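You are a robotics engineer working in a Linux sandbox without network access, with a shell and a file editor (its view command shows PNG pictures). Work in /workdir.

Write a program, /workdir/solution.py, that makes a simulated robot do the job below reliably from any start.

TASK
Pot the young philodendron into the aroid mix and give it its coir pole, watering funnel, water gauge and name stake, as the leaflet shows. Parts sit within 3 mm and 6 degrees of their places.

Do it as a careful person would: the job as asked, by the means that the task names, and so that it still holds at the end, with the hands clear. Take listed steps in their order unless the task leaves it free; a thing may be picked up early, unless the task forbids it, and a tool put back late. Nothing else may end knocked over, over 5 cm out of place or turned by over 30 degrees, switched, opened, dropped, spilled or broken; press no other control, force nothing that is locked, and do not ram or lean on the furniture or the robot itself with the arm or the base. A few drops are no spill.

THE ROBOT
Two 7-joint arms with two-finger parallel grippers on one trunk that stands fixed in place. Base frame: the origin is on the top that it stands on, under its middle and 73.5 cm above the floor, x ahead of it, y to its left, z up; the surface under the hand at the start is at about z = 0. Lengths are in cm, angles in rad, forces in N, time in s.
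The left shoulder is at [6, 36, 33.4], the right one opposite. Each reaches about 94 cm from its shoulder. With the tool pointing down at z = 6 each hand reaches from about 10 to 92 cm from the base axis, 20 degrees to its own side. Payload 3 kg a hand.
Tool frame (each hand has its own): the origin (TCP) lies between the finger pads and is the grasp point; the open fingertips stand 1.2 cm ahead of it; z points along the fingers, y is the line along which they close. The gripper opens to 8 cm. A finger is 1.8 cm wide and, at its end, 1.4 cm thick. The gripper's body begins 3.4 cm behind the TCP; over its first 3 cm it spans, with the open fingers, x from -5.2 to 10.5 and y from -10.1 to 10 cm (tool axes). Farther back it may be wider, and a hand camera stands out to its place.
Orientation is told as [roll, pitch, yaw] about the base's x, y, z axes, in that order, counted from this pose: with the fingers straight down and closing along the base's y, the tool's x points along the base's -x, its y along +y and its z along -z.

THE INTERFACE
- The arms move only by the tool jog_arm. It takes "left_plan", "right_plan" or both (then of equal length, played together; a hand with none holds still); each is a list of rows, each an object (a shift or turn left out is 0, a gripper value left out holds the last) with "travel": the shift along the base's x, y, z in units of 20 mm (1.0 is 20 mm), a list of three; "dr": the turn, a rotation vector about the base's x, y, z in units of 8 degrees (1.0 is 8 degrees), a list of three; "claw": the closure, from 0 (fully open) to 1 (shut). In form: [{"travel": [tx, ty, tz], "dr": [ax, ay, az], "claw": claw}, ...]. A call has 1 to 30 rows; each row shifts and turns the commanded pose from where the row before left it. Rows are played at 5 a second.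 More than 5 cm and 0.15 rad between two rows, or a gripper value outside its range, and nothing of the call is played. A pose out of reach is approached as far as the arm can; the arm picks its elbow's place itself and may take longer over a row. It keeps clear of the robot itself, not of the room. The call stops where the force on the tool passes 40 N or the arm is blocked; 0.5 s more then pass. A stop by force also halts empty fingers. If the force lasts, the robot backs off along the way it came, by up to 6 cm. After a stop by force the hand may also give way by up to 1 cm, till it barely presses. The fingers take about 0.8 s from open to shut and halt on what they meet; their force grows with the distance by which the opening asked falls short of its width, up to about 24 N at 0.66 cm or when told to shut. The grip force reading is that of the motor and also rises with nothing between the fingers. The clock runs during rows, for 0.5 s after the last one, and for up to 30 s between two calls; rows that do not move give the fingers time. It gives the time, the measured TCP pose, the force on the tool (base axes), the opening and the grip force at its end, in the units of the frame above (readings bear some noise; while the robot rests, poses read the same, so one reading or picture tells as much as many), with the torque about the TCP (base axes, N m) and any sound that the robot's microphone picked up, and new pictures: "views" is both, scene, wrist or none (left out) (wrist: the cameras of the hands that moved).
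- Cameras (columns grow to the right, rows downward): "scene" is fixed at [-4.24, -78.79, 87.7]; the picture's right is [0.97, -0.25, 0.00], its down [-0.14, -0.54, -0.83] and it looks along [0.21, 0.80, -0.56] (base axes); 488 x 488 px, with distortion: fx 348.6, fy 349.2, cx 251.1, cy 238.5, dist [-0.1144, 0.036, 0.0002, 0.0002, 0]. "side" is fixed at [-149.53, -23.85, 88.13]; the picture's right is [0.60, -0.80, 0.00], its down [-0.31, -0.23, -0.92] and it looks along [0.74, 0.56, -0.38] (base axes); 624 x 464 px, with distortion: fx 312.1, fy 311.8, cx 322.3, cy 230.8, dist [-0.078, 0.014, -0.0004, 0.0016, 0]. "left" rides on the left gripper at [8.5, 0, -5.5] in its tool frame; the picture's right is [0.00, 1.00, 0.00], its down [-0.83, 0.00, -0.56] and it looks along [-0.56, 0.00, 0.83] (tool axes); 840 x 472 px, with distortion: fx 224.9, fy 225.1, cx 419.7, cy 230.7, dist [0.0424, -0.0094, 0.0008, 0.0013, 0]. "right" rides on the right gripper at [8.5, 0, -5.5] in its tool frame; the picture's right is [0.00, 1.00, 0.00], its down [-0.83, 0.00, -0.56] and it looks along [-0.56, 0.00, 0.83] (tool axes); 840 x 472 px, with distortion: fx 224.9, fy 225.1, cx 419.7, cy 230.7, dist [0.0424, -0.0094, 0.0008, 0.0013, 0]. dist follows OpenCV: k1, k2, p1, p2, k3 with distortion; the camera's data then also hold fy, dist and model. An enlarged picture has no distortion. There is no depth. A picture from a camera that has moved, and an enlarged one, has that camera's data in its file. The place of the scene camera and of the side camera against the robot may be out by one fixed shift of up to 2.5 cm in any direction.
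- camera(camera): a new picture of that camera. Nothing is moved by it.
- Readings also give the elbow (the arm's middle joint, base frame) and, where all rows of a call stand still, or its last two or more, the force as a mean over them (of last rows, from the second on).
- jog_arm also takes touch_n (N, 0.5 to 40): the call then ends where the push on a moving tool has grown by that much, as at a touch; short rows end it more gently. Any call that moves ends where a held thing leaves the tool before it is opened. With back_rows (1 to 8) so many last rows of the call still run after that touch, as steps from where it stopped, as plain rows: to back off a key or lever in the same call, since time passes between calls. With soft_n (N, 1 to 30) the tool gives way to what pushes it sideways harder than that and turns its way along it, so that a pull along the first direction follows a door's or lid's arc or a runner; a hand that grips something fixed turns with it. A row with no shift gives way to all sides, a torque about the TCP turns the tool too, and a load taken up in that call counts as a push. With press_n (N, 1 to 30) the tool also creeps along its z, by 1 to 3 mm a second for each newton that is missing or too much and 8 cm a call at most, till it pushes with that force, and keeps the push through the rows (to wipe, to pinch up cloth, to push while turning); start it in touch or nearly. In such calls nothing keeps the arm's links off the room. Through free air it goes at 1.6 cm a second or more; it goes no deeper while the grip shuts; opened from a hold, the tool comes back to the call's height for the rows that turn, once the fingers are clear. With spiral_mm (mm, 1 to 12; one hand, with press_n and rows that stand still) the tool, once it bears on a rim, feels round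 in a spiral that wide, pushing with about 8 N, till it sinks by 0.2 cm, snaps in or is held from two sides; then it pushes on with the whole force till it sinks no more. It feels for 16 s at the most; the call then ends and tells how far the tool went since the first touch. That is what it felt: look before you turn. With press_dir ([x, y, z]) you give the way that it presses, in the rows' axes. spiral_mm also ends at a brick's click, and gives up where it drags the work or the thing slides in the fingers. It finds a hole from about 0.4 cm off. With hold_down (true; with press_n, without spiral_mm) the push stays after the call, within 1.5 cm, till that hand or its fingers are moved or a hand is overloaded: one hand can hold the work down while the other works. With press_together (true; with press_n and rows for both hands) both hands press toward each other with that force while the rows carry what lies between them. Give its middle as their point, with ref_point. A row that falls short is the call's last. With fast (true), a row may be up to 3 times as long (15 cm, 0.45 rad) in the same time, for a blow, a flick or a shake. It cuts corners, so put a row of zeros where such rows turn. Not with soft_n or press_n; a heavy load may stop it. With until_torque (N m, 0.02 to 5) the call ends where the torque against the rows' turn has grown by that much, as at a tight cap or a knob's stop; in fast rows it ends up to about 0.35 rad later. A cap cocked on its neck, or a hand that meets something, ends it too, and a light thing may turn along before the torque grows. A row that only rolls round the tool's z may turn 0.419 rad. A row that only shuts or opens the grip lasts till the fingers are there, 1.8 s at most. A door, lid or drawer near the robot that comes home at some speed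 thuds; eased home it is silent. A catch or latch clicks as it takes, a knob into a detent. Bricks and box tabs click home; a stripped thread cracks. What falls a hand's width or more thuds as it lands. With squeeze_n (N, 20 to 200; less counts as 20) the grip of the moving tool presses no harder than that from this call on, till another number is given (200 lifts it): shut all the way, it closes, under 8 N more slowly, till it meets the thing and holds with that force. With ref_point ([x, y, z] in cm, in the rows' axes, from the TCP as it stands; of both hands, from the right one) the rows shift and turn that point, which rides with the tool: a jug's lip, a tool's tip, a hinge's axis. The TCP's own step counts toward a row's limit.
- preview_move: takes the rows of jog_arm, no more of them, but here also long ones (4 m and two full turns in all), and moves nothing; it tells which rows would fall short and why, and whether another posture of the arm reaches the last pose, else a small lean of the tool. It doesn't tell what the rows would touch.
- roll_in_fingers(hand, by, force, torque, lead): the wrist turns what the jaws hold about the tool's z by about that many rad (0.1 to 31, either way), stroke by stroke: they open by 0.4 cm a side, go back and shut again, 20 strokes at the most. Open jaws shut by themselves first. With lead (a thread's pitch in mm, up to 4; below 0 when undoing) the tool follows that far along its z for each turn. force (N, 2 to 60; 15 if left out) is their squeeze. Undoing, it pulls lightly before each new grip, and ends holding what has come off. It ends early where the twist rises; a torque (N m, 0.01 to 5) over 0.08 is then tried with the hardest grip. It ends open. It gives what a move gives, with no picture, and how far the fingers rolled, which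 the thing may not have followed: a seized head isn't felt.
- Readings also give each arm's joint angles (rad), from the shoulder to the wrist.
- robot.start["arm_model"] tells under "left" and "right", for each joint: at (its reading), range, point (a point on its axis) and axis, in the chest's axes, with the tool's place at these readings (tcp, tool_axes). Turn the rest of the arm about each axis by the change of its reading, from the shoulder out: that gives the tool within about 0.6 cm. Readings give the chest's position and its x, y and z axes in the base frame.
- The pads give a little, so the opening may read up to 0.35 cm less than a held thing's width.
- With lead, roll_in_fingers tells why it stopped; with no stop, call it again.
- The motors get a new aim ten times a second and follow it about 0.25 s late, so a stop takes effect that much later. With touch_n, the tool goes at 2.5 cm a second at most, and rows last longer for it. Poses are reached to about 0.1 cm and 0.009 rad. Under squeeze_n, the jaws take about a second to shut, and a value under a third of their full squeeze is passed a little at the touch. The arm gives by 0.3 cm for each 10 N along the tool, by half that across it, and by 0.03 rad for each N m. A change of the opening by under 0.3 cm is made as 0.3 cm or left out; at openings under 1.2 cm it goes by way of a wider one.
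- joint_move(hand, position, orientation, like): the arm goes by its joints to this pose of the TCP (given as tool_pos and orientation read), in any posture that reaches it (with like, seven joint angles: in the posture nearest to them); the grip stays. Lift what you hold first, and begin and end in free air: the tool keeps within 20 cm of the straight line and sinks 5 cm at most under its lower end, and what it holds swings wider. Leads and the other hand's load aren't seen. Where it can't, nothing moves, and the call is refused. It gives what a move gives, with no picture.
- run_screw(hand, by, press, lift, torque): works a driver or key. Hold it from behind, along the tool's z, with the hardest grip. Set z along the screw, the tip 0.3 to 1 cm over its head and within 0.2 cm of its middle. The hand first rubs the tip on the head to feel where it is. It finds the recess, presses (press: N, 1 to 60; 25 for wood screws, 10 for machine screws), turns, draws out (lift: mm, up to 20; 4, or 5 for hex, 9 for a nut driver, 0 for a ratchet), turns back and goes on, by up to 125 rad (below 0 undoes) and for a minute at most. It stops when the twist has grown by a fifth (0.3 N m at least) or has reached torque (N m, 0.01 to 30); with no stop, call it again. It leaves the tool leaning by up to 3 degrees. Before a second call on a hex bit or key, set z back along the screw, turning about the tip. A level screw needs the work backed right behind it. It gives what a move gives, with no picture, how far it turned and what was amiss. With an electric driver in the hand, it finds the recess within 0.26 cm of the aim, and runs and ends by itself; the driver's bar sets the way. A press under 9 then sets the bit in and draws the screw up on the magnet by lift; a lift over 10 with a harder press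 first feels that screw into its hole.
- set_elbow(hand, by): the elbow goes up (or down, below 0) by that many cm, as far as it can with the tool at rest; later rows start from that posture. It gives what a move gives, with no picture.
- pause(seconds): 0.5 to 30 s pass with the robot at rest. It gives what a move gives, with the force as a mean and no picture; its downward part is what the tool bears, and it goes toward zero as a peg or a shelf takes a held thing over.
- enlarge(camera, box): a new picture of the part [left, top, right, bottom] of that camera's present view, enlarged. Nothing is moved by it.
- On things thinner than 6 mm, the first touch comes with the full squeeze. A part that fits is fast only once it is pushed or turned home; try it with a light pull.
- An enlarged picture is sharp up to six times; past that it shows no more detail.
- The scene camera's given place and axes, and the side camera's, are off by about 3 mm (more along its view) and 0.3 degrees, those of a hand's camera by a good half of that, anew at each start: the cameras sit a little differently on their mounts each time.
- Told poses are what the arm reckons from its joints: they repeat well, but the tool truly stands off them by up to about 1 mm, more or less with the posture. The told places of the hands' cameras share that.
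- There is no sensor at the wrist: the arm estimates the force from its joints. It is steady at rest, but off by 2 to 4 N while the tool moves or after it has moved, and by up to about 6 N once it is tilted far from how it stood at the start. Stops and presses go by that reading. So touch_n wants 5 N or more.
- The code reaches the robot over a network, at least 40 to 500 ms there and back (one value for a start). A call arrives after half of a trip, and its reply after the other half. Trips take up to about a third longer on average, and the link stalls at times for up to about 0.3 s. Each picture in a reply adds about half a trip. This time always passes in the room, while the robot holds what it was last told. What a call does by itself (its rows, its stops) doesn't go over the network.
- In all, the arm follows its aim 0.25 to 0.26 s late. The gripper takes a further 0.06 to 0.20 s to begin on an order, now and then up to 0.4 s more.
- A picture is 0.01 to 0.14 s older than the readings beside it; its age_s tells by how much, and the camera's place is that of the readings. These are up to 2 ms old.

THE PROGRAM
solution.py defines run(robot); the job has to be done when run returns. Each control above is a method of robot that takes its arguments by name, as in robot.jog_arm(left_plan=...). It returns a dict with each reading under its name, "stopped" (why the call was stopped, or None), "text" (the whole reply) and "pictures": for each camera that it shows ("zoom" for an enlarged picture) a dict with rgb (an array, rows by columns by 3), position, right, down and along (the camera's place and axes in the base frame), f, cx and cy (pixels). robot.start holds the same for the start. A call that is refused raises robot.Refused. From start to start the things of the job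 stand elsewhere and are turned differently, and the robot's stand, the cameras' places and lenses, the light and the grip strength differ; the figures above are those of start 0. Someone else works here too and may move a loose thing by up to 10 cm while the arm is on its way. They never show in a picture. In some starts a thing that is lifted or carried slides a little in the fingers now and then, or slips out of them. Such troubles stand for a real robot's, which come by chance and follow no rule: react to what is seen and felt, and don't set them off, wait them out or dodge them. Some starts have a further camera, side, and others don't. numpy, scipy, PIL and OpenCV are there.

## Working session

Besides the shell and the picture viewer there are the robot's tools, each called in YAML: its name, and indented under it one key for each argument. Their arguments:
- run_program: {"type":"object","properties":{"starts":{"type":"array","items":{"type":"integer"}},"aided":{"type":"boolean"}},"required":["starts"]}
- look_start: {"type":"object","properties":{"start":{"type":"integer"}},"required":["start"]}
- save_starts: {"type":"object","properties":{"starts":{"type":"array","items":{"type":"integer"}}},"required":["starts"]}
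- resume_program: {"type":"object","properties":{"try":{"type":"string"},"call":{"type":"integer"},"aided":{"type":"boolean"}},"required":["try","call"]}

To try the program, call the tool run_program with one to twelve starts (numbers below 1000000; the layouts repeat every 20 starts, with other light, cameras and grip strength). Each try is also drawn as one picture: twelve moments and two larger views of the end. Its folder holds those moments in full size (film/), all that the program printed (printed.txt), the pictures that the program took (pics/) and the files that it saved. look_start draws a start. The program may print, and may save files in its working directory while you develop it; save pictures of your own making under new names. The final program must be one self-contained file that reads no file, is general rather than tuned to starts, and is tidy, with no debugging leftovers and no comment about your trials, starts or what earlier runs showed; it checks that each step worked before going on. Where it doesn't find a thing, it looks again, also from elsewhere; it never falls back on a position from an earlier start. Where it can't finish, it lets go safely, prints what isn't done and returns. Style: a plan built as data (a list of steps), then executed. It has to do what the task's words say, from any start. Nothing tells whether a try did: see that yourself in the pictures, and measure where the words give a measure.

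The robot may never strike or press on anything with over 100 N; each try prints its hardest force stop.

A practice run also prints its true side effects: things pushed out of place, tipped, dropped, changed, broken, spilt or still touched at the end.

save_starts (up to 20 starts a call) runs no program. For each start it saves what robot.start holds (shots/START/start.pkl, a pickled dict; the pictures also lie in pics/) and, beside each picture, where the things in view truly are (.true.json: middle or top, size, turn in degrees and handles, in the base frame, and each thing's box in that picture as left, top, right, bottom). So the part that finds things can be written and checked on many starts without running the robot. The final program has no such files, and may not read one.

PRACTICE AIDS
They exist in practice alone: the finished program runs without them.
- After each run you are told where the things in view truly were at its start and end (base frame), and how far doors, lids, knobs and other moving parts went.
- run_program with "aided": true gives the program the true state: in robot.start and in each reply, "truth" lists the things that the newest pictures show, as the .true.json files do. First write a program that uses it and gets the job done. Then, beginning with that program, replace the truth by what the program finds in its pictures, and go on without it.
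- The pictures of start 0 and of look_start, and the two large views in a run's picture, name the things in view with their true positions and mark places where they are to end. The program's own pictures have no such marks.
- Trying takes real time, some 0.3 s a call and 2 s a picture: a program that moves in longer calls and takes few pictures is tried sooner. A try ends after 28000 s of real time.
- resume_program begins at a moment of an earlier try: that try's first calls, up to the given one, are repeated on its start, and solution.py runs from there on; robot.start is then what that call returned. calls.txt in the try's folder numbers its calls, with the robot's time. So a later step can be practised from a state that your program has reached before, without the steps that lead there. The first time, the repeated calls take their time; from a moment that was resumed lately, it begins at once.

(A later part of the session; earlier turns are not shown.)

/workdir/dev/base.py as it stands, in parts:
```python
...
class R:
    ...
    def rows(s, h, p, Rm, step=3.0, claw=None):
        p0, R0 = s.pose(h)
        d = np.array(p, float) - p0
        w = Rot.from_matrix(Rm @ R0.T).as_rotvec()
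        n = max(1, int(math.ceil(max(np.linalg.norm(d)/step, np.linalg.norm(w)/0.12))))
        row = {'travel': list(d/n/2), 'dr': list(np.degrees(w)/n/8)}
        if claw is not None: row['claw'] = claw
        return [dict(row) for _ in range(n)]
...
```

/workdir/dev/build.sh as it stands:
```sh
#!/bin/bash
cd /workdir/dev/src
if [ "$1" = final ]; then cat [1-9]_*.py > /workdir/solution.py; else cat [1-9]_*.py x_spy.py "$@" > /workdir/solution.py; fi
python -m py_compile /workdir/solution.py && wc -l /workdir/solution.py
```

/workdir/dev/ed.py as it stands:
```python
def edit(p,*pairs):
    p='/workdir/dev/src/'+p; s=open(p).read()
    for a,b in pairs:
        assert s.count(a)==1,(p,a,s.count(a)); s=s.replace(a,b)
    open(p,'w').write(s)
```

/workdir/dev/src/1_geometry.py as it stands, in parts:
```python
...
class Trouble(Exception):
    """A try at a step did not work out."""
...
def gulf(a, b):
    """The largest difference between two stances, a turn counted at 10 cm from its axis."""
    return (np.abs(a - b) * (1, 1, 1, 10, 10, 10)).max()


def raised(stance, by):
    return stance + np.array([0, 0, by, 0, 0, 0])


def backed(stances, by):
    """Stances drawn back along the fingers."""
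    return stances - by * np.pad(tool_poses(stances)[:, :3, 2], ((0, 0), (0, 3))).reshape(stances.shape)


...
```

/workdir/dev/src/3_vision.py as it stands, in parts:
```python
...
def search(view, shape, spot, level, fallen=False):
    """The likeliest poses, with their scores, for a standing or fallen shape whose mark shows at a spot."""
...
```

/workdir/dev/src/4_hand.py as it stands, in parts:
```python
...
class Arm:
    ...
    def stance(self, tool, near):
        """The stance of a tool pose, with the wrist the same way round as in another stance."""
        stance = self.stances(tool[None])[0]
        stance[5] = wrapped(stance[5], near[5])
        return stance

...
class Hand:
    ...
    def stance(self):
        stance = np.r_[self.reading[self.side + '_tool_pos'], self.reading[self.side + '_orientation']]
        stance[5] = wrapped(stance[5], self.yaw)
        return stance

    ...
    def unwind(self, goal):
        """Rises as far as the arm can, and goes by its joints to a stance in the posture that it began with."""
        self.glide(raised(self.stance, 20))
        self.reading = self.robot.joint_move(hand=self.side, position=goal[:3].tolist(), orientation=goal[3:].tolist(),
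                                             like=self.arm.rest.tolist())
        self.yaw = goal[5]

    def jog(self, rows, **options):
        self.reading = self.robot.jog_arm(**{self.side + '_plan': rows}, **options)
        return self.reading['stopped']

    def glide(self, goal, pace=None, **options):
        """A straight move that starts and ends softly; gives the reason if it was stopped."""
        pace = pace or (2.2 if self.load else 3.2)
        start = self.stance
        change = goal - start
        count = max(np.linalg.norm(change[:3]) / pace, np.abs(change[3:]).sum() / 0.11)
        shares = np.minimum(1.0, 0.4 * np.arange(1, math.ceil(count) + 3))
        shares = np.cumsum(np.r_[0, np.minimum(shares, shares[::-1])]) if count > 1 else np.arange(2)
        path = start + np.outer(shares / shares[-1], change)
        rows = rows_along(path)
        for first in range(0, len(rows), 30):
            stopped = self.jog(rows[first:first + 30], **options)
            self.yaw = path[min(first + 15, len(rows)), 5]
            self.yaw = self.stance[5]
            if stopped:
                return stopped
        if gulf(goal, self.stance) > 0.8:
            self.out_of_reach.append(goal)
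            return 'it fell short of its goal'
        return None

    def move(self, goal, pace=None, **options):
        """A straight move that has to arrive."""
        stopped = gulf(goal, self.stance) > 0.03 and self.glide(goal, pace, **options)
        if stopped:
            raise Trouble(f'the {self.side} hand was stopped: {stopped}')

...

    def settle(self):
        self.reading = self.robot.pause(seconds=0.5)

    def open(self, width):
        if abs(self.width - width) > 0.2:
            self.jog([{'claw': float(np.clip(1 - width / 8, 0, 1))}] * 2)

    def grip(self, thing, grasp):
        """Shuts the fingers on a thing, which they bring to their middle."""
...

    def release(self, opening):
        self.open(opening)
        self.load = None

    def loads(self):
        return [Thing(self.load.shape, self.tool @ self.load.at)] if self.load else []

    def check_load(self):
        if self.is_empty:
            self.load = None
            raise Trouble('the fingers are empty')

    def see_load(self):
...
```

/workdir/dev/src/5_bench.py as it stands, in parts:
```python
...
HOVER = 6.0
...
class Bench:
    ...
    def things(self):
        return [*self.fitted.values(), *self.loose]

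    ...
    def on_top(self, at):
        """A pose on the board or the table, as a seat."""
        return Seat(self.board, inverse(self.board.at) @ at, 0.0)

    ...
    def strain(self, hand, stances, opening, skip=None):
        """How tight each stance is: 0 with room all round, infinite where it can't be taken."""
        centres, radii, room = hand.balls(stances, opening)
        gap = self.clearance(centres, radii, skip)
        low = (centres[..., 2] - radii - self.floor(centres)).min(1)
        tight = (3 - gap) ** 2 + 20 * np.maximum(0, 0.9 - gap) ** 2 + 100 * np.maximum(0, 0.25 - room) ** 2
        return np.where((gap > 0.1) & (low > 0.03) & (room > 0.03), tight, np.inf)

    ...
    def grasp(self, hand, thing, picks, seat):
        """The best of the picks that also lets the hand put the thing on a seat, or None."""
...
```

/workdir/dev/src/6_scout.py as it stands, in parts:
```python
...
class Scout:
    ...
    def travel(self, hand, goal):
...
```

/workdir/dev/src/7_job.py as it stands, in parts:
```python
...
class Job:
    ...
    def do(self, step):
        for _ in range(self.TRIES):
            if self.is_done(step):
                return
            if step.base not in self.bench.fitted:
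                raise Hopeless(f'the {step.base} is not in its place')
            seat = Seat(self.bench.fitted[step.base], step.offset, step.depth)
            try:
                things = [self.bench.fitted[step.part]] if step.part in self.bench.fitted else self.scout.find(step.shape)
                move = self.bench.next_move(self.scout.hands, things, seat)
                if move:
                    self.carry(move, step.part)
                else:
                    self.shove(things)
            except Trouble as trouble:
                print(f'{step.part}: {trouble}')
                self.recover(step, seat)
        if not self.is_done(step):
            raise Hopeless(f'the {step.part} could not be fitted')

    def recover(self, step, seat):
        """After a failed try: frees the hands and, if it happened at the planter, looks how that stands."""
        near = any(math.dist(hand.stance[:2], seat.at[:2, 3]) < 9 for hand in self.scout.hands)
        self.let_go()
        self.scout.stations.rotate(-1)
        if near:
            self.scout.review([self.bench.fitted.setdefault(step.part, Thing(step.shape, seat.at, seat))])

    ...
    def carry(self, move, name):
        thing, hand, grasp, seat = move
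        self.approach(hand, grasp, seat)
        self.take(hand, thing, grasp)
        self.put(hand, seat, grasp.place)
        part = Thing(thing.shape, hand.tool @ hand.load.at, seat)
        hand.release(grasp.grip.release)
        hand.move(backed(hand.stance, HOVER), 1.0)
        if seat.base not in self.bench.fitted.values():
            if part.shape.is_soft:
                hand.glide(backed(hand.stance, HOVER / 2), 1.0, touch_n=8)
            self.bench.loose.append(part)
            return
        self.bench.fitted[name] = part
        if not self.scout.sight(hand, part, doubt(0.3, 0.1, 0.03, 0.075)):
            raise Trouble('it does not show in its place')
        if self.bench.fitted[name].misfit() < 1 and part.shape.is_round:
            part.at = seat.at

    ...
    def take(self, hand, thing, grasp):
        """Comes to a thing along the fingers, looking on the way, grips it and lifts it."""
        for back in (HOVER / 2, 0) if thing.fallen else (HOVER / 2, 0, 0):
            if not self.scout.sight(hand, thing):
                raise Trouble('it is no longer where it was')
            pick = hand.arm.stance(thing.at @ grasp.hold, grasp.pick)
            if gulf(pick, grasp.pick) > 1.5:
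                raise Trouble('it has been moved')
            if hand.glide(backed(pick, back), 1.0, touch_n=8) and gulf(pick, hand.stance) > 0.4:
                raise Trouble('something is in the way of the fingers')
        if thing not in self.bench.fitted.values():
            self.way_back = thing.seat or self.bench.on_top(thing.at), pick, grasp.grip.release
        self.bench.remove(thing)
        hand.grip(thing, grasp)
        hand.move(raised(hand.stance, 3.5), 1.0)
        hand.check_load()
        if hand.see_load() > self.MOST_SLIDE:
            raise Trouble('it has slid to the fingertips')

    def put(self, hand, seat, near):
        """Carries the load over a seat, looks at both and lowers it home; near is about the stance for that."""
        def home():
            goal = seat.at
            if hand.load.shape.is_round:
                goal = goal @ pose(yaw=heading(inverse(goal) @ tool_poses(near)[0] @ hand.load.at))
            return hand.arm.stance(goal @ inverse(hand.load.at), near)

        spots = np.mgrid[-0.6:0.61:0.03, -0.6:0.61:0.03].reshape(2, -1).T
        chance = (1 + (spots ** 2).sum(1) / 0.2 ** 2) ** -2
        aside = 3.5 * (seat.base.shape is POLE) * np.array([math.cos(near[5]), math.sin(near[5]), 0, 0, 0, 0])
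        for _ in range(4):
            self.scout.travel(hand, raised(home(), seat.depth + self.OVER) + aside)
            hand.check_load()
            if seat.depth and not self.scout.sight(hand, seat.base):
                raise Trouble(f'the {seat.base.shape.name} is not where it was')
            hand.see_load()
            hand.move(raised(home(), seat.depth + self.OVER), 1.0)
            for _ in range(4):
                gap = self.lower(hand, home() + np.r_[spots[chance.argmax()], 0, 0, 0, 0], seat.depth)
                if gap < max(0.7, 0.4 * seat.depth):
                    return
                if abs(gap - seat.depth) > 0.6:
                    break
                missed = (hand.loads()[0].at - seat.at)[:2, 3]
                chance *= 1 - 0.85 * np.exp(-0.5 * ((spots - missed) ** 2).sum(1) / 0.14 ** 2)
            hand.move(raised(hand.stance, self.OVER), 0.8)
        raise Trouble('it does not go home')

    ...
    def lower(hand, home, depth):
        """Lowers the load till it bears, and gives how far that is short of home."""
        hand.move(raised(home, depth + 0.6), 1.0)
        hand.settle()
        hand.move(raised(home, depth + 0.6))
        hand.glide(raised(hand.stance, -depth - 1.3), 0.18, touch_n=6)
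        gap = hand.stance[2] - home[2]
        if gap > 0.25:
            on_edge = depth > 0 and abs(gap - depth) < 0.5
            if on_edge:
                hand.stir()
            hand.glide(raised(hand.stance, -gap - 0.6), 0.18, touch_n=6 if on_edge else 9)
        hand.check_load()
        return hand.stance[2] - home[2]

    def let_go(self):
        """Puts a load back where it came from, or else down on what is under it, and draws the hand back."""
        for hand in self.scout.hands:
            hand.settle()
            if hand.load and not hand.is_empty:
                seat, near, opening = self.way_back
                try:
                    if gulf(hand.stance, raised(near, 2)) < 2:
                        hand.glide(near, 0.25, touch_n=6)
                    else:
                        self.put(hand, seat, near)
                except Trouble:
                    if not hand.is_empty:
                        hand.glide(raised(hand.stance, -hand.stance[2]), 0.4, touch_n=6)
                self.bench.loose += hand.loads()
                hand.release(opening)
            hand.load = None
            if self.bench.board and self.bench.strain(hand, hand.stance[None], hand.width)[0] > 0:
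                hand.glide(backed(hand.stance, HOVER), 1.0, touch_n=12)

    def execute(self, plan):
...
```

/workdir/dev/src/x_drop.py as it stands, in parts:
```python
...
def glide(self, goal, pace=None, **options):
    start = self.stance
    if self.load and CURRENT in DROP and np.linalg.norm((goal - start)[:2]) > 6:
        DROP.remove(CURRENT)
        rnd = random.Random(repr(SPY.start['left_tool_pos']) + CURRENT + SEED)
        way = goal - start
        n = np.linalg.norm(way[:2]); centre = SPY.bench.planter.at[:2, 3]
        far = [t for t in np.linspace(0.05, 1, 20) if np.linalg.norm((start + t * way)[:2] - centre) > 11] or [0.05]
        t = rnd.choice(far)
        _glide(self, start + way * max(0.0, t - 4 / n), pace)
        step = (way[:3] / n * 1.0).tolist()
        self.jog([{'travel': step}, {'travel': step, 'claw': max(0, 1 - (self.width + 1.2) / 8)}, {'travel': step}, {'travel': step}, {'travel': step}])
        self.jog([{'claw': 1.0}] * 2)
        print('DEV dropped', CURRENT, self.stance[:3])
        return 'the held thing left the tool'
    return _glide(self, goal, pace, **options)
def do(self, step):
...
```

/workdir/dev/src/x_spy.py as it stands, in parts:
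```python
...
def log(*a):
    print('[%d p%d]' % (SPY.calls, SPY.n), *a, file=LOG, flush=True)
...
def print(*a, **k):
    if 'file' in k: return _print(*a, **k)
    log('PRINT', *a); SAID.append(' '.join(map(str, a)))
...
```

```bash
cd /workdir; cat dev/ed.py; python - <<'E'
import glob,re
for f in sorted(glob.glob('runs/*/log.txt')):
    L=open(f).read().split('\n')
    if any('DEV dropped' in l for l in L): continue
    planter=None
    for i,l in enumerate(L):
        if 'SIGHT planter' in l or 'confirm planter' in l:
            m=re.search(r'\[\s*([-\d.]+)\s+([-\d.]+)\s+([-\d.]+)\s*\]',l[l.index('planter'):])
            if m: planter=[float(x) for x in m.groups()]
        if 'jog' in l and 'left the tool' in l:
            m=re.search(r'jog (\w) (\d+) \[\s*([-\d.]+)\s+([-\d.]+)\s+([-\d.]+)\s*\]',l)
            p=[float(x) for x in m.groups()[2:]]
            g=[x for x in L[:i] if 'GRASP' in x][-1]
            import math
            print(f.split('/')[1], p, 'from planter %.1f'%math.dist(p[:2],planter[:2]), g[g.index('GRASP'):][:75])
E
```

```text
def edit(p,*pairs):
    p='/workdir/dev/src/'+p; s=open(p).read()
    for a,b in pairs:
        assert s.count(a)==1,(p,a,s.count(a)); s=s.replace(a,b)
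    open(p,'w').write(s)
020_start8 [48.49, -2.07, 10.2] from planter 14.3 GRASP 2.9s right pole (0, array([ 35.38, -37.3 ,   6.79]), array([-0., 20.,
020_start8 [36.31, -27.15, 24.0] from planter 20.7 GRASP 2.6s right pole (0, array([ 35.34, -37.35,   6.79]), array([ 0., 20.,
020_start9 [33.37, 21.07, 22.04] from planter 17.8 GRASP 3.0s left gauge (0, array([34.15, 31.87,  7.29]), array([ 0., 20., 15
021_start10 [25.27, 3.33, 26.73] from planter 4.6 GRASP 0.2s left philodendron (1, array([28.18, 22.88, 14.59]), array([  0.,
023_start11 [42.01, -14.29, 41.17] from planter 21.5 GRASP 2.4s right funnel (1, array([ 47.04, -21.86,   5.86]), array([  0.,  
023_start16 [31.85, -23.36, 32.95] from planter 32.1 GRASP 2.4s right pole (0, array([ 31.8 , -23.1 ,   6.79]), array([-0., 20.,
024_start0 [38.83, -30.0, 27.07] from planter 33.8 GRASP 2.8s right funnel (1, array([ 38.72, -29.8 ,   5.93]), array([ 0., 15
024_start0 [40.38, -29.87, 17.63] from planter 33.9 GRASP 2.3s right funnel (2, array([ 40.17, -29.8 ,   3.39]), array([ -0., -
024_start0 [38.39, -29.1, 39.25] from planter 32.8 GRASP 3.3s right funnel (1, array([ 38.28, -28.87,   5.93]), array([ 0., 15
024_start11 [47.17, -21.88, 38.29] from planter 30.7 GRASP 2.5s right funnel (1, array([ 47.05, -21.85,   5.86]), array([ -0.,  
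024_start5 [32.48, -11.66, 35.11] from planter 15.4 GRASP 2.3s right pole (0, array([ 26.13, -33.2 ,   6.79]), array([-0., 40.,
024_start8 [39.52, 18.9, 22.02] from planter 25.8 GRASP 2.5s left gauge (0, array([40.61, 29.63,  7.29]), array([ 0., 20., 90
024_start8 [39.88, 22.06, 19.31] from planter 29.0 GRASP 2.3s left gauge (0, array([39.82, 22.02,  7.29]), array([ 0., 15., 15
024_start8 [46.98, -32.37, 37.93] from planter 28.6 GRASP 3.4s right funnel (0, array([ 47.95, -38.48,   2.74]), array([0., 5.,
032_start23 [46.67, 16.96, 20.0] from planter 21.5 GRASP 1s left gauge tilt 0 at [46.67 16.98  4.64] grip 0 [47. 17.  7.] [   
032_start36 [32.97, -10.95, 23.36] from planter 19.4 GRASP 3s right pole tilt 0 at [ 32.9  -10.98   5.32] grip 0 [ 33. -11.   7.
032_start36 [49.9, -4.39, 23.7] from planter 19.7 GRASP 3s right pole tilt 0 at [49.97 -4.42  5.32] grip 0 [50. -4.  7.] [-0.
032_start36 [40.81, -22.72, 41.33] from planter 31.7 GRASP 2s right funnel tilt 0 at [ 40.7  -22.62   3.29] grip 1 [ 41. -23.   
032_start36 [37.99, -21.54, 9.43] from planter 30.2 GRASP 2s right funnel tilt 0 at [ 37.96 -21.57   3.29] grip 1 [ 38. -22.   
032_start37 [45.08, 13.18, 15.94] from planter 17.9 GRASP 2s left pole tilt 0 at [45.14 13.13  5.32] grip 0 [45. 13.  7.] [-0. 
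```

```bash
cd /workdir; python - <<'E'
exec(open('dev/ed.py').read())
edit('4_hand.py',
('''        self.glide(raised(self.stance, 20))
        self.reading = self.robot.joint_move(hand=self.side, position=goal[:3].tolist(), orientation=goal[3:].tolist(),
                                             like=self.arm.rest.tolist())
        self.yaw = goal[5]

    def jog(self, rows, **options):
        self.reading = self.robot.jog_arm(**{self.side + '_plan': rows}, **options)
        return self.reading['stopped']
''','''        self.glide(raised(self.stance, 20))
        try:
            self.reading = self.robot.joint_move(hand=self.side, position=goal[:3].tolist(),
                                                 orientation=goal[3:].tolist(), like=self.arm.rest.tolist())
        except self.robot.Refused as reason:
            raise Trouble(f'the {self.side} arm cannot unwind: {reason}') from reason
        self.yaw = goal[5]

    def jog(self, rows, **options):
        self.reading = self.robot.jog_arm(**{self.side + '_plan': rows}, **options)
        self.yaw = self.stance[5]
        self.check_load()
        return self.reading['stopped']
'''),
('''            stopped = self.jog(rows[first:first + 30], **options)
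            self.yaw = path[min(first + 15, len(rows)), 5]
            self.yaw = self.stance[5]
''','''            self.yaw = path[min(first + 15, len(rows)), 5]
            stopped = self.jog(rows[first:first + 30], **options)
'''),
('''    def settle(self):
        self.reading = self.robot.pause(seconds=0.5)
''','''    def settle(self):
        """Waits till arm and fingers are at rest."""
        width = math.inf
        while abs(self.width - width) > 0.15:
            width = self.width
            self.reading = self.robot.pause(seconds=0.5)
            self.check_load()
'''),
('''        self.open(opening)
        self.load = None
''','''        self.load = None
        self.open(opening)
'''),
('''        if self.is_empty:
            self.load = None
            raise Trouble('the fingers are empty')
''','''        if self.load and (self.is_empty or 'left the tool' in (self.reading['stopped'] or '')):
            self.load = None
            raise Trouble('it is not in the fingers')
'''))
edit('7_job.py',
('''        hand.move(raised(hand.stance, 3.5), 1.0)
        hand.check_load()
''','''        hand.move(raised(hand.stance, 3.5), 1.0)
'''),
('''            self.scout.travel(hand, raised(home(), seat.depth + self.OVER) + aside)
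            hand.check_load()
''','''            self.scout.travel(hand, raised(home(), seat.depth + self.OVER) + aside)
'''),
('''        hand.check_load()
        return hand.stance[2] - home[2]
''','''        return hand.stance[2] - home[2]
'''),
('''    def let_go(self):
        """Puts a load back where it came from, or else down on what is under it, and draws the hand back."""
        for hand in self.scout.hands:
            hand.settle()
            if hand.load and not hand.is_empty:
                seat, near, opening = self.way_back
                try:
                    if gulf(hand.stance, raised(near, 2)) < 2:
                        hand.glide(near, 0.25, touch_n=6)
                    else:
                        self.put(hand, seat, near)
                except Trouble:
                    if not hand.is_empty:
                        hand.glide(raised(hand.stance, -hand.stance[2]), 0.4, touch_n=6)
                self.bench.loose += hand.loads()
                hand.release(opening)
            hand.load = None
            if self.bench.board and self.bench.strain(hand, hand.stance[None], hand.width)[0] > 0:
                hand.glide(backed(hand.stance, HOVER), 1.0, touch_n=12)
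''','''    def put_back(self, hand):
        """Takes the load to where it came from, or else down onto what is under it."""
        seat, near = self.way_back
        hand.settle()
        if gulf(hand.stance, raised(near, 2)) < 2:
            hand.glide(near, 0.25, touch_n=6)
            return
        try:
            self.put(hand, seat, near)
        except Trouble:
            if hand.load:
                hand.glide(raised(hand.stance, -hand.stance[2]), 0.4, touch_n=6)

    def let_go(self):
        """Frees the hands, and draws them back if they are among the things."""
        for hand in self.scout.hands:
            if hand.load:
                with contextlib.suppress(Trouble):
                    self.put_back(hand)
            self.bench.loose += hand.loads()
            if hand.grasp:
                hand.release()
            if self.bench.board and self.bench.strain(hand, hand.stance[None], hand.width)[0] > 0:
                hand.glide(backed(hand.stance, HOVER), 1.0, touch_n=12)
'''),
('''self.bench.on_top(thing.at), pick, grasp.grip.release''','''self.bench.on_top(thing.at), pick'''),
('''        hand.release(grasp.grip.release)
''','''        hand.release()
'''),
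('''                print(f'{step.part}: {trouble}')
                self.recover(step, seat)
''','''                print(f'{step.part}: {trouble}')
                with contextlib.suppress(Trouble):
                    self.recover(step, seat)
'''))
edit('4_hand.py',
('''    def release(self, opening):
        self.load = None
        self.open(opening)
''','''    def release(self):
        opening = self.grasp.grip.release
        self.load = self.grasp = None
        self.open(opening)
'''))
E
grep -n "self.yaw" dev/src/4_hand.py
```

```text
102:        self.yaw = self.arm.stances(self.arm.tool[None])[0, 5]
114:        stance[5] = wrapped(stance[5], self.yaw)
164:        self.yaw = goal[5]
168:        self.yaw = self.stance[5]
183:            self.yaw = path[min(first + 15, len(rows)), 5]
```

```bash
cd /workdir; python - <<'E'
exec(open('dev/ed.py').read())
edit('x_drop.py',('''        self.jog([{'claw': 1.0}] * 2)
        print('DEV dropped', CURRENT, self.stance[:3])
''','''        print('DEV dropped', CURRENT, self.stance[:3])
        self.jog([{'claw': 1.0}] * 2)
'''))
E
cat > dev/src/x_cfg.py <<'E'

DROP_PARTS = ['philodendron', 'water gauge', 'name stake', 'second pole section', 'funnel']
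SKIP = []
SEED = 'b'
E
dev/build.sh x_cfg.py x_drop.py
```

```text
1853 /workdir/solution.py
```

run_program:
  starts: [1,2,3,4,6,7,12,13]
  aided: true

```text
start 1: the program ran to its end; ended at 1439 s after 920 calls; force stops 0; side effects: pole plant was dropped, not set down; picture: runs/033_start1/film.png
truly, at the start (base frame, cm): young philodendron middle [31.9, 11.8, 8.5], turned 131.0 degrees; coir pole section middle [50.7, -14.9, 5.4], turned 141.0 degrees; coir pole section middle [48.8, -35.4, 5.4], turned 96.0 degrees; coir pole section middle [47.9, -27.5, 5.4], turned -80.0 degrees; watering funnel middle [29.8, -46.4, 3.3], turned -129.0 degrees; water gauge middle [42.0, 25.0, 4.8], turned -133.0 degrees; bamboo name stake middle [43.1, 18.5, 4.9], turned -90.0 degrees; leaflet middle [65.6, -12.7, 13.3], turned -88.0 degrees; glazed planter middle [35.0, -11.5, 6.4], turned -90.0 degrees; work board middle [36.2, -11.5, 1.8], turned -90.0 degrees
truly, at the end (base frame, cm): young philodendron middle [30.1, -11.1, 14.1], turned -92.0 degrees; coir pole section middle [38.4, -11.5, 28.4], turned 142.0 degrees; coir pole section middle [38.4, -11.5, 14.4], turned 155.0 degrees; coir pole section middle [38.4, -11.5, 21.4], turned -81.0 degrees; watering funnel middle [38.5, -11.5, 33.3], turned -129.0 degrees; water gauge middle [36.6, -16.3, 10.6], turned -165.0 degrees; bamboo name stake middle [36.2, -6.8, 10.1], turned 90.0 degrees
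12 troubles; All parts are in their places. calls 920 t 1439.4 cpu 169

start 2: the program ran to its end; ended at 1490 s after 859 calls; force stops 0; side effects: none; picture: runs/033_start2/film.png
truly, at the start (base frame, cm): young philodendron middle [32.2, 15.8, 8.5], turned 23.0 degrees; coir pole section middle [41.5, -15.9, 5.4], turned 136.0 degrees; coir pole section middle [40.3, -39.2, 5.4], turned 17.0 degrees; coir pole section middle [48.6, -7.5, 5.4], turned -130.0 degrees; watering funnel middle [38.2, -28.6, 3.3], turned -143.0 degrees; water gauge middle [46.6, 23.4, 4.8], turned 75.0 degrees; bamboo name stake middle [43.1, 28.5, 4.9], turned -90.0 degrees; leaflet middle [66.2, -6.4, 13.3], turned -89.0 degrees; glazed planter middle [35.0, -1.5, 6.4], turned -90.0 degrees; work board middle [36.2, -1.5, 1.8], turned -90.0 degrees
truly, at the end (base frame, cm): young philodendron middle [30.0, -1.2, 14.1], turned -91.0 degrees; coir pole section middle [38.4, -1.5, 21.4], turned 135.0 degrees; coir pole section middle [38.4, -1.4, 28.4], turned 17.0 degrees; coir pole section middle [38.4, -1.5, 14.4], turned -130.0 degrees; watering funnel middle [38.4, -1.5, 33.3], turned -169.0 degrees; water gauge middle [36.5, -6.4, 10.6], turned 89.0 degrees; bamboo name stake middle [36.1, 3.2, 10.1], turned -90.0 degrees
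10 troubles; All parts are in their places. calls 859 t 1489.9 cpu 101

start 3: the program ran to its end; ended at 1790 s after 851 calls; force stops 0; side effects: none; picture: runs/033_start3/film.png
truly, at the start (base frame, cm): young philodendron middle [35.5, 21.1, 8.5], turned -88.0 degrees; coir pole section middle [34.0, -11.8, 5.4], turned -117.0 degrees; coir pole section middle [25.3, -29.7, 5.4], turned -21.0 degrees; coir pole section middle [44.8, -15.1, 5.4], turned -92.0 degrees; watering funnel middle [41.1, -28.1, 3.3], turned -152.0 degrees; water gauge middle [46.7, 17.0, 4.8], turned -168.0 degrees; bamboo name stake middle [38.1, 33.5, 4.9], turned -90.0 degrees; leaflet middle [60.1, 13.0, 13.3], turned -89.0 degrees; glazed planter middle [30.0, 3.5, 6.4], turned -90.0 degrees
truly, at the end (base frame, cm): young philodendron middle [30.1, 24.7, 3.4], turned -135.0 degrees; coir pole section middle [33.4, 3.5, 14.4], turned -132.0 degrees; coir pole section middle [33.4, 3.5, 28.4], turned -21.0 degrees; coir pole section middle [33.4, 3.5, 21.4], turned -91.0 degrees; watering funnel middle [33.4, 3.5, 33.3], turned -151.0 degrees; water gauge middle [31.6, -1.4, 10.6], turned -165.0 degrees; bamboo name stake middle [33.9, 26.2, 1.1], turned -98.0 degrees
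27 troubles; Not fitted: philodendron, name stake. calls 851 t 1790.1 cpu 276

start 4: the program ran to its end; ended at 1971 s after 1193 calls; force stops 0; side effects: none; picture: runs/033_start4/film.png
truly, at the start (base frame, cm): young philodendron middle [46.4, 13.9, 8.5], turned 1.0 degrees; coir pole section middle [32.9, -17.0, 5.4], turned -77.0 degrees; coir pole section middle [33.8, -25.2, 5.4], turned 16.0 degrees; coir pole section middle [42.0, -17.9, 5.4], turned 78.0 degrees; watering funnel middle [45.6, -37.3, 3.3], turned 95.0 degrees; water gauge middle [33.4, 36.5, 4.8], turned -26.0 degrees; bamboo name stake middle [43.1, 28.5, 4.9], turned -90.0 degrees; leaflet middle [64.4, 0.0, 13.3], turned -90.0 degrees; glazed planter middle [35.0, -1.5, 6.4], turned -90.0 degrees; work board middle [36.2, -1.5, 1.8], turned -90.0 degrees
truly, at the end (base frame, cm): young philodendron middle [30.2, -1.1, 14.1], turned -92.0 degrees; coir pole section middle [38.4, -1.4, 28.4], turned -61.0 degrees; coir pole section middle [38.4, -1.4, 21.4], turned 17.0 degrees; coir pole section middle [38.4, -1.4, 14.4], turned 63.0 degrees; watering funnel middle [38.4, -1.4, 33.3], turned 100.0 degrees; water gauge middle [39.6, 29.9, 1.9], turned -38.0 degrees; bamboo name stake middle [36.2, 3.3, 10.1], turned -90.0 degrees
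27 troubles; Not fitted: water gauge. calls 1193 t 1971.0 cpu 260

start 6: the program ran to its end; ended at 1220 s after 781 calls; force stops 1, the hardest at 40 N; side effects: none; picture: runs/033_start6/film.png
truly, at the start (base frame, cm): young philodendron middle [31.6, 25.4, 8.5], turned -109.0 degrees; coir pole section middle [37.6, -15.0, 5.4], turned -110.0 degrees; coir pole section middle [31.7, -27.0, 5.4], turned -177.0 degrees; coir pole section middle [49.6, -15.5, 5.4], turned -43.0 degrees; watering funnel middle [42.7, -29.3, 3.3], turned -134.0 degrees; water gauge middle [36.8, 36.7, 4.8], turned 123.0 degrees; bamboo name stake middle [43.1, 33.5, 4.9], turned -90.0 degrees; leaflet middle [65.7, 3.4, 13.3], turned -93.0 degrees; glazed planter middle [35.0, 3.5, 6.4], turned -90.0 degrees; work board middle [36.2, 3.5, 1.8], turned -90.0 degrees
truly, at the end (base frame, cm): young philodendron middle [24.1, 4.8, 4.7], turned 161.0 degrees; coir pole section middle [38.4, 3.5, 14.4], turned -65.0 degrees; coir pole section middle [38.4, 3.5, 28.4], turned -176.0 degrees; coir pole section middle [38.4, 3.5, 21.4], turned -43.0 degrees; watering funnel middle [38.5, 3.5, 33.3], turned -134.0 degrees; water gauge middle [36.5, -1.3, 10.6], turned 137.0 degrees; bamboo name stake middle [36.2, 8.2, 10.1], turned -90.0 degrees
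27 troubles; Not fitted: philodendron. calls 781 t 1219.6 cpu 261

start 7: the program ran to its end; ended at 1526 s after 992 calls; force stops 1, the hardest at 40 N; side effects: none; picture: runs/033_start7/film.png
truly, at the start (base frame, cm): young philodendron middle [37.1, 22.9, 8.5], turned 104.0 degrees; coir pole section middle [28.0, -10.0, 5.4], turned 110.0 degrees; coir pole section middle [28.4, -25.4, 5.4], turned 127.0 degrees; coir pole section middle [36.6, -12.0, 5.4], turned 152.0 degrees; watering funnel middle [36.7, -30.1, 3.3], turned 97.0 degrees; bamboo name stake middle [38.1, 33.5, 4.9], turned -90.0 degrees; leaflet middle [60.7, 3.0, 13.3], turned -93.0 degrees
truly, at the end (base frame, cm): young philodendron middle [33.8, 30.2, 4.5], turned 24.0 degrees; coir pole section middle [33.4, 3.5, 28.4], turned 111.0 degrees; coir pole section middle [33.4, 3.6, 21.4], turned 128.0 degrees; coir pole section middle [33.4, 3.5, 14.4], turned -133.0 degrees; watering funnel middle [33.4, 3.5, 33.3], turned 98.0 degrees; water gauge middle [31.5, -1.3, 10.6], turned -26.0 degrees; bamboo name stake middle [30.2, 22.0, 1.1], turned 139.0 degrees
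25 troubles; Not fitted: philodendron, name stake. calls 992 t 1526.4 cpu 185

start 12: the program ran to its end; ended at 1967 s after 1261 calls; force stops 0; side effects: none; picture: runs/033_start12/film.png
truly, at the start (base frame, cm): young philodendron middle [26.1, 20.7, 8.5], turned 109.0 degrees; coir pole section middle [44.9, -10.6, 5.4], turned -158.0 degrees; coir pole section middle [23.4, -20.6, 5.4], turned -179.0 degrees; coir pole section middle [25.6, -10.4, 5.4], turned 54.0 degrees; watering funnel middle [41.1, -27.9, 3.3], turned -16.0 degrees; water gauge middle [43.4, 41.0, 4.8], turned 4.0 degrees; bamboo name stake middle [38.1, 33.5, 4.9], turned -90.0 degrees; leaflet middle [60.7, 3.8, 13.3], turned -91.0 degrees; glazed planter middle [30.0, 3.5, 6.4], turned -90.0 degrees
truly, at the end (base frame, cm): young philodendron middle [32.1, -3.9, 6.1], turned -177.0 degrees; coir pole section middle [33.4, 7.5, 28.4], turned -149.0 degrees; coir pole section middle [33.3, 7.5, 21.4], turned -175.0 degrees; coir pole section middle [33.3, 7.5, 14.4], turned -31.0 degrees; watering funnel middle [48.2, -22.5, 3.2], turned -129.0 degrees; water gauge middle [37.7, 10.6, 1.9], turned 28.0 degrees; bamboo name stake middle [30.7, 12.0, 10.1], turned -85.0 degrees
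32 troubles; Not fitted: philodendron, water gauge, funnel. calls 1261 t 1966.7 cpu 232

start 13: the program ran to its end; ended at 1673 s after 1119 calls; force stops 0; side effects: pole plant was dropped, not set down; picture: runs/033_start13/film.png
truly, at the start (base frame, cm): young philodendron middle [34.6, 18.6, 8.5], turned 175.0 degrees; coir pole section middle [48.3, -6.3, 5.4], turned -107.0 degrees; coir pole section middle [47.0, -24.8, 5.4], turned -174.0 degrees; coir pole section middle [47.6, -15.2, 5.4], turned 172.0 degrees; watering funnel middle [50.8, -32.0, 3.3], turned -14.0 degrees; water gauge middle [34.4, 34.2, 4.8], turned -16.0 degrees; bamboo name stake middle [43.1, 28.5, 4.9], turned -90.0 degrees; leaflet middle [66.0, -6.5, 13.3], turned -90.0 degrees; glazed planter middle [35.0, -1.5, 6.4], turned -90.0 degrees; work board middle [36.2, -1.5, 1.8], turned -90.0 degrees
truly, at the end (base frame, cm): young philodendron middle [25.7, -38.3, 4.5], turned 86.0 degrees; coir pole section middle [38.4, -1.5, 14.4], turned -123.0 degrees; coir pole section middle [38.4, -1.5, 21.4], turned -175.0 degrees; coir pole section middle [38.4, -1.4, 28.4], turned 171.0 degrees; watering funnel middle [38.4, -1.5, 33.3], turned -2.0 degrees; water gauge middle [36.5, -6.3, 10.6], turned 1.0 degrees; bamboo name stake middle [36.1, 3.2, 10.1], turned 90.0 degrees
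24 troubles; Not fitted: philodendron. calls 1119 t 1672.5 cpu 277
```

```bash
cd /workdir; for s in 1 13; do echo == $s; grep "PRINT\|GRASP\|SHOVE\|thud" runs/033_start$s/log.txt | cut -c1-190 | head -48; done
```

```text
== 1
[18 p3] GRASP 0s left philodendron tilt 0 at [31.7  11.79  8.45] grip 0 [31. 12. 15.] [ 0. 10. 54.] -> planter0 [ 30. -12.  20.] [  -0.   10. -168.]
[41 p7]    >> heard: thud
[41 p7] PRINT DEV dropped philodendron [30.71  0.11 27.75]
[42 p7] PRINT philodendron: it is not in the fingers
[72 p11] GRASP 2s right philodendron tilt 85 at [22.8  14.54  4.74] grip 3 [24. 13.  4.] [  4.   0. 274.] -> board18 [ 30. -29.   8.] [  3.  67. -87.]
[112 p15]    >> heard: thud
[116 p16] GRASP 1s right philodendron tilt 74 at [ 35.73 -34.54   3.43] grip 3 [ 37. -34.   5.] [22.  2. -0.] -> board0 [ 40. -42.   7.] [  0.  75. -62.]
[153 p21] GRASP 0s right philodendron tilt 0 at [ 37.77 -41.81   8.45] grip 0 [ 38. -42.  15.] [  0.  -5. 200.] -> planter0 [ 30. -12.  20.] [ -0.  -5. 192.]
[201 p29] GRASP 2s left gauge tilt 0 at [41.86 25.12  4.64] grip 0 [42. 25.  7.] [-0. 20. 75.] -> planter0 [ 37. -16.  13.] [ 0. 20.  0.]
[224 p33] PRINT DEV dropped water gauge [40.7  15.11 22.07]
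[225 p33] PRINT water gauge: it is not in the fingers
[233 p34] GRASP 8s None
[233 p34] SHOVE 1s gauge [33.58 20.14  1.9 ] ('right', array([34.24, 26.64,  3.09]), array([ 0.,  0., -6.]), array([32.68, 11.16,  3.09]))
[254 p35] GRASP 27s left gauge tilt 93 at [32.04  6.17  1.9 ] grip 1 [32.  4.  2.] [ -0.  13. -96.] -> board93 [ 31. -30.   2.] [-0. 13. -6.]
[293 p40] GRASP 4s right gauge tilt 93 at [ 29.15 -29.63   1.9 ] grip 1 [ 31. -30.   2.] [  0. -23. 174.] -> planter0 [ 37. -17.  12.] [  0.  70. -30.]
[338 p47] GRASP 0s left stake tilt 0 at [42.77 18.66  4.84] grip 0 [43. 19.  7.] [ 0. 50. 92.] -> planter0 [36. -6. 13.] [-0. 50. 90.]
[361 p51]    >> heard: thud
[361 p51] PRINT DEV dropped name stake [36.08 -5.87 20.48]
[362 p51] PRINT name stake: it is not in the fingers
[430 p59] GRASP 1s None
[430 p59] SHOVE 2s stake [33.66  0.62  1.1 ] ('right', array([39.35, -1.28,  2.62]), array([ 0., 40., 74.]), array([28.6 ,  1.88,  2.62]))
[450 p60] GRASP 1s left stake tilt 90 at [28.09  2.99  1.1 ] grip 2 [26.  3.  2.] [  -0.   45. -183.] -> holder0 [44. 19.  7.] [  -0.  -45. -178.]
[470 p63]    >> heard: thud
[470 p63] PRINT name stake: it is not in the fingers
[479 p64] GRASP 1s left stake tilt 90 at [32.25 12.1   1.1 ] grip 2 [30. 12.  2.] [   0.   50. -171.] -> holder0 [44. 19.  7.] [  -0.  -40. -177.]
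[501 p67] PRINT name stake: it is not in the fingers
[511 p68] GRASP 1s right stake tilt 90 at [42.23 10.57  1.1 ] grip 2 [40. 10.  2.] [  0. -20.   6.] -> holder0 [41. 19.  7.] [ -0.  70. 182.]
[576 p76] GRASP 0s left stake tilt 0 at [42.75 18.66  4.84] grip 0 [43. 19.  7.] [ 0. 50. 90.] -> planter0 [36. -6. 13.] [ 0. 50. 90.]
[621 p84] GRASP 2s right pole tilt 0 at [ 48.63 -35.45   5.32] grip 0 [ 49. -35.   7.] [  0.  20. -45.] -> planter0 [ 38. -12.  16.] [ 0. 20. 15.]
[674 p93] GRASP 1s right pole tilt 0 at [ 50.53 -14.53   5.32] grip 0 [ 51. -15.   7.] [ 0. 10. 30.] -> pole0 [ 38. -11.  23.] [ 0. 10. 30.]
[701 p97]    >> heard: thud
[701 p97] PRINT DEV dropped second pole section [ 42.   -10.07  27.93]
[702 p97] PRINT second pole section: it is not in the fingers
[764 p104] GRASP 3s right pole tilt 0 at [ 47.85 -27.47   5.32] grip 0 [ 48. -27.   7.] [-0. 10. -0.] -> pole0 [ 38. -11.  23.] [ 0. 10.  0.]
[807 p112] GRASP 1s right pole tilt 0 at [ 46.79 -12.93   5.32] grip 0 [ 47. -13.   7.] [ 0. 20. 30.] -> pole0 [ 38. -12.  30.] [ 0. 20. 30.]
[850 p120] GRASP 1s right funnel tilt 0 at [ 29.65 -46.5    3.29] grip 1 [ 30. -47.   6.] [  0.  25. -15.] -> pole0 [ 39. -12.  36.] [  0.  25. -15.]
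[873 p124]    >> heard: thud
[873 p124] PRINT DEV dropped funnel [ 35.55 -30.47  41.1 ]
[874 p124] PRINT funnel: it is not in the fingers
[881 p125] GRASP 1s right funnel tilt 0 at [ 33.39 -35.46   3.28] grip 1 [ 34. -35.   6.] [ 0. 20.  0.] -> pole0 [ 38. -12.  36.] [ 0. 20.  0.]
[920 p132] PRINT All parts are in their places.
== 13
[18 p3] GRASP 0s left philodendron tilt 0 at [34.5  18.46  8.46] grip 0 [34. 18. 15.] [-0. 10. 98.] -> planter0 [30. -2. 20.] [  -0.   10. -168.]
[42 p7]    >> heard: thud
[42 p7] PRINT DEV dropped philodendron [31.79  6.33 27.14]
[43 p7] PRINT philodendron: it is not in the fingers
[148 p20] GRASP 2s right philodendron tilt 85 at [20.66 12.46  4.14] grip 3 [23. 13.  4.] [ 17.  -5. 314.] -> board18 [ 30. -19.   8.] [ 11.  62. -49.]
[190 p24]    >> heard: thud
[230 p29] GRASP 2s None
[230 p29] SHOVE 1s philodendron [ 25.43 -37.91   5.14] ('right', array([ 21.7 , -29.73,   3.99]), array([ 0., 60., 79.]), array([ 27.19, -34.52,   3.99]))
[263 p32] GRASP 2s None
[263 p32] SHOVE 0s philodendron [ 25.96 -38.01   4.61] None
[263 p32] PRINT philodendron: no hand can take it there
[319 p39] GRASP 2s None
[319 p39] SHOVE 0s philodendron [ 25.7  -38.26   4.3 ] None
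[319 p39] PRINT philodendron: no hand can take it there
[325 p40] GRASP 2s None
[325 p40] SHOVE 0s philodendron [ 25.76 -38.21   4.21] None
[325 p40] PRINT philodendron: no hand can take it there
[330 p41] GRASP 2s None
[330 p41] SHOVE 0s philodendron [ 25.84 -38.17   4.53] None
[330 p41] PRINT philodendron: no hand can take it there
[370 p46] GRASP 2s None
[370 p46] SHOVE 0s philodendron [ 25.7  -38.08   4.49] None
[370 p46] PRINT philodendron: no hand can take it there
[394 p49] GRASP 2s None
[394 p49] SHOVE 0s philodendron [ 25.75 -38.16   4.22] None
[394 p49] PRINT philodendron: no hand can take it there
[399 p50] GRASP 2s None
[399 p50] SHOVE 0s philodendron [ 25.69 -38.16   4.25] None
[399 p50] PRINT philodendron: no hand can take it there
[404 p51] GRASP 2s None
[404 p51] SHOVE 0s philodendron [ 25.89 -38.16   4.54] None
[404 p51] PRINT philodendron: no hand can take it there
[427 p54] GRASP 2s None
[427 p54] SHOVE 0s philodendron [ 25.84 -38.07   4.52] None
[427 p54] PRINT philodendron: no hand can take it there
[450 p57] GRASP 2s None
[450 p57] SHOVE 0s philodendron [ 25.72 -38.17   4.29] None
[450 p57] PRINT philodendron: no hand can take it there
[455 p58] GRASP 2s None
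[455 p58] SHOVE 0s philodendron [ 25.72 -38.2    4.28] None
[455 p58] PRINT philodendron: no hand can take it there
[496 p63] GRASP 2s None
[496 p63] SHOVE 0s philodendron [ 26.01 -37.97   4.63] None
[496 p63] PRINT philodendron: no hand can take it there
[536 p68] GRASP 2s None
[536 p68] SHOVE 0s philodendron [ 25.71 -38.19   4.22] None
[536 p68] PRINT philodendron: no hand can take it there
[536 p68] PRINT HOPELESS philodendron the philodendron could not be fitted
```

```bash
cd /workdir; dev/L 033_start1 85 120 200 | grep -v confirm | head -60; echo; dev/L 033_start13 170 195 200 | grep -v confirm | head -40
```

```text
[85 p12] jog r 6 [23.91 13.31  6.84] [  2.6  -0.8 -85.7] w 3.16 F [0.1, -0.3, 1.8] 
[87 p13] SIGHT philodendron True [24.7   7.14  2.68] err [-0.06 -0.01 -0.11] tilt 85.9/86 yaw -27.9/2.0 
[88 p13] jog r 6 [24.08 13.31  3.78] [  2.2  -0.8 -85.7] w 3.16 F [-1.2, -2.3, 1.4] 
[89 p13] jog r 4 [24.06 13.31  3.75] [  2.2  -0.8 -85.7] w 0.44 F [-1.1, -2.0, 1.3] 
[90 p13] jog r 6 [24.07 13.33  7.26] [  2.2  -0.8 -85.7] w 0.36 F [-1.9, -0.8, -2.0] 
[92 p14]     held fit 0.17 foot [-0.  0. -0.] swing 0.0 before err [-0.07  0.01 -0.13] tilt 85.9/86 yaw -27.9/0.0
[92 p14] HELD slid 0.00 err [-0.07  0.01 -0.13] tilt 85.9/86 yaw -27.9/0.0
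[94 p14] jog r 8 [24.07 13.34 19.25] [  2.2  -0.8 -85.7] w 0.36 F [-0.4, 1.8, -1.9] 
[95 p14] jog r 30 [27.05 -7.11 19.21] [  0.   -0.3 101.2] w 0.36 F [-1.0, 2.2, -0.1] 
[96 p14] jog r 2 [27.13 -7.95 19.24] [ 0.1 -0.3 93.8] w 0.36 F [-0.7, 1.5, -0.4] 
[97 p14] jog r 30 [ 29.41 -23.42  19.3 ] [  1.9  48.4 -36.5] w 0.36 F [-2.2, 1.4, 0.7] 
[98 p14] jog r 12 [ 30.36 -29.38  19.27] [  2.5  67.1 -86.8] w 0.32 F [-3.2, 0.3, -0.8] 
[99 p14] jog r 6 [ 30.19 -29.28  10.88] [  2.5  67.  -86.6] w 0.32 F [-2.9, 0.5, 0.2] 
[101 p15]     held fit 0.20 foot [ 0.12  0.   -0.05] swing 0.0 before err [-0.17  0.18 -0.12] tilt 18.1/19 yaw -29.5/-21.0
[101 p15] HELD slid 0.00 err [-0.17  0.18 -0.12] tilt 18.1/19 yaw -29.5/-21.0
[102 p15] jog r 1 [ 30.16 -29.29  10.89] [  2.5  67.  -86.6] w 0.32 F [-2.8, 0.4, 0.4] 
[103 p15] jog r 5 [ 30.19 -29.32   8.19] [  2.   67.4 -87. ] w 0.32 F [-3.7, 1.1, 0.1] 
[105 p15] jog r 1 [ 30.2  -29.31   8.29] [  2.   67.4 -87. ] w 0.32 F [-3.8, 1.2, -0.6] 
[106 p15] jog r 10 [ 30.26 -29.33   7.62] [  2.2  67.4 -86.9] w 0.32 F [-3.7, -0.2, 2.1] stopped in row 7 (right hand): the force on the tool changed by as much as 
[106 p15] LOWER philodendron gap -0.04 [ 0.08 -0.01]
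[107 p15] jog r 2 [ 30.25 -29.33   7.62] [  2.2  67.4 -86.8] w 4.02 F [-4.1, -0.2, 1.1] 
[108 p15] jog r 9 [ 30.28 -34.92   9.82] [  2.4  67.3 -86.8] w 4.02 F [-1.4, 2.3, -0.5] 
[109 p15] jog r 5 [ 30.29 -37.7   11.  ] [  2.4  67.3 -86.8] w 4.02 F [-1.7, 1.0, -1.5] 
[111 p15] jog r 8 [ 30.21 -37.65  30.05] [  2.2  67.2 -87. ] w 4.02 F [-2.2, 2.3, -1.7] 
[112 p15] jog r 22 [ 34.97 -44.38  30.09] [ 0.1 34.3  0.2] w 4.02 F [-1.7, 2.5, 1.4] 
[112 p15]    >> heard: thud
[113 p15] jog r 1 [ 34.86 -44.46  29.98] [-0.1 33.8  0. ] w 4.02 F [-0.5, 2.4, 1.7] 
[114 p15] jog r 2 [ 34.85 -44.46  29.98] [-0.1 33.8  0. ] w 8.0 F [-0.4, 2.4, 1.4] 
[116 p16] stock 3.3s 
[116 p16] GRASP 1s right philodendron tilt 74 at [ 35.73 -34.54   3.43] grip 3 [ 37. -34.   5.] [22.  2. -0.] -> board0 [ 40. -42.   7.] [  0.  75. -62.]
[118 p16] jog r 11 [ 37.47 -35.78  29.96] [21.7  2.3 -0.2] w 8.0 F [-1.8, -0.6, -0.1] 
[119 p16] jog r 9 [ 37.46 -35.75  10.3 ] [21.7  2.  -0.1] w 8.0 F [-1.9, 0.5, 0.6] 
[120 p16] jog r 2 [ 37.46 -35.75  10.28] [21.7  2.  -0.1] w 3.16 F [-1.7, 0.8, 0.4] 

[170 p23]     held fit 0.11 foot [0.   0.   0.03] swing 0.0 before err [ 0.1  -0.02 -0.08] tilt 84.6/86 yaw -16.8/37.0
[170 p23] HELD slid 0.00 err [ 0.1  -0.02 -0.08] tilt 84.6/86 yaw -16.8/37.0
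[172 p23] jog r 7 [22.72 12.57 16.88] [ 19.1  -4.2 -46. ] w 0.49 F [-0.7, 0.4, -1.9] 
[173 p23] jog r 30 [22.38 -6.9  16.8 ] [  2.3  -0.4 155.4] w 0.49 F [-0.1, -0.4, 1.4] 
[174 p23] jog r 5 [22.28 -9.77 16.8 ] [  0.    0.2 132.6] w 0.49 F [1.3, -0.8, 1.5] 
[175 p23] jog r 30 [ 28.19 -16.18  16.79] [ 7.1 44.3  4. ] w 0.49 F [-2.1, -0.5, 2.6] 
[176 p23] jog r 13 [ 30.63 -18.89  16.83] [ 10.3  62.6 -49.8] w 0.49 F [-0.8, -0.7, 0.2] 
[177 p23] jog r 5 [ 30.33 -18.93  10.81] [ 10.2  62.5 -49.7] w 0.49 F [0.7, 1.6, 0.3] 
[179 p24]     held fit 0.11 foot [ 0.  0. -0.] swing 0.0 before err [ 0.02  0.   -0.12] tilt 17.9/19 yaw -14.8/-12.0
[179 p24] HELD slid 0.00 err [ 0.02  0.   -0.12] tilt 17.9/19 yaw -14.8/-12.0
[180 p24] jog r 1 [ 30.38 -19.03  10.9 ] [ 11.   62.2 -49. ] w 0.49 F [0.0, 1.2, -0.1] 
[181 p24] jog r 5 [ 30.35 -18.93   8.23] [ 10.9  62.3 -49.6] w 0.49 F [0.8, -0.1, -0.3] 
[183 p24] jog r 1 [ 30.35 -19.01   8.22] [ 10.9  62.7 -49.2] w 0.49 F [0.4, -1.9, 0.4] 
[184 p24] jog r 10 [ 30.32 -18.97   7.58] [ 11.   62.7 -49.2] w 0.49 F [0.8, 0.8, 4.1] stopped in row 7 (right hand): the force on the tool changed by as much as 
[184 p24] LOWER philodendron gap -0.08 [-0.04  0.  ]
[185 p24] jog r 2 [ 30.32 -18.97   7.58] [ 11.   62.7 -49.2] w 3.98 F [0.5, 1.1, 3.0] 
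[186 p24] jog r 9 [ 32.88 -23.72  10.32] [ 11.   62.6 -49.1] w 3.98 F [0.5, 0.1, 0.6] 
[187 p24] jog r 5 [ 34.22 -26.01  11.68] [ 11.   62.7 -49.2] w 3.98 F [-1.2, -0.9, -0.9] 
[189 p24] jog r 8 [ 34.13 -26.04  29.97] [ 11.   62.5 -49.2] w 3.98 F [0.1, 0.9, -1.1] 
[190 p24] jog r 17 [ 34.97 -34.47  30.02] [-0.1 34.6 -0.3] w 3.98 F [0.0, -0.2, 1.8] 
[190 p24]    >> heard: thud
[191 p24] jog r 1 [ 34.86 -34.44  29.92] [-0.1 34.1  0.2] w 3.98 F [-0.1, -0.6, 1.2] 
[192 p24] jog r 2 [ 34.86 -34.44  29.92] [-0.1 34.1  0.2] w 7.98 F [0.0, -0.3, 1.3] 
[194 p25] stock 3.1s 
```

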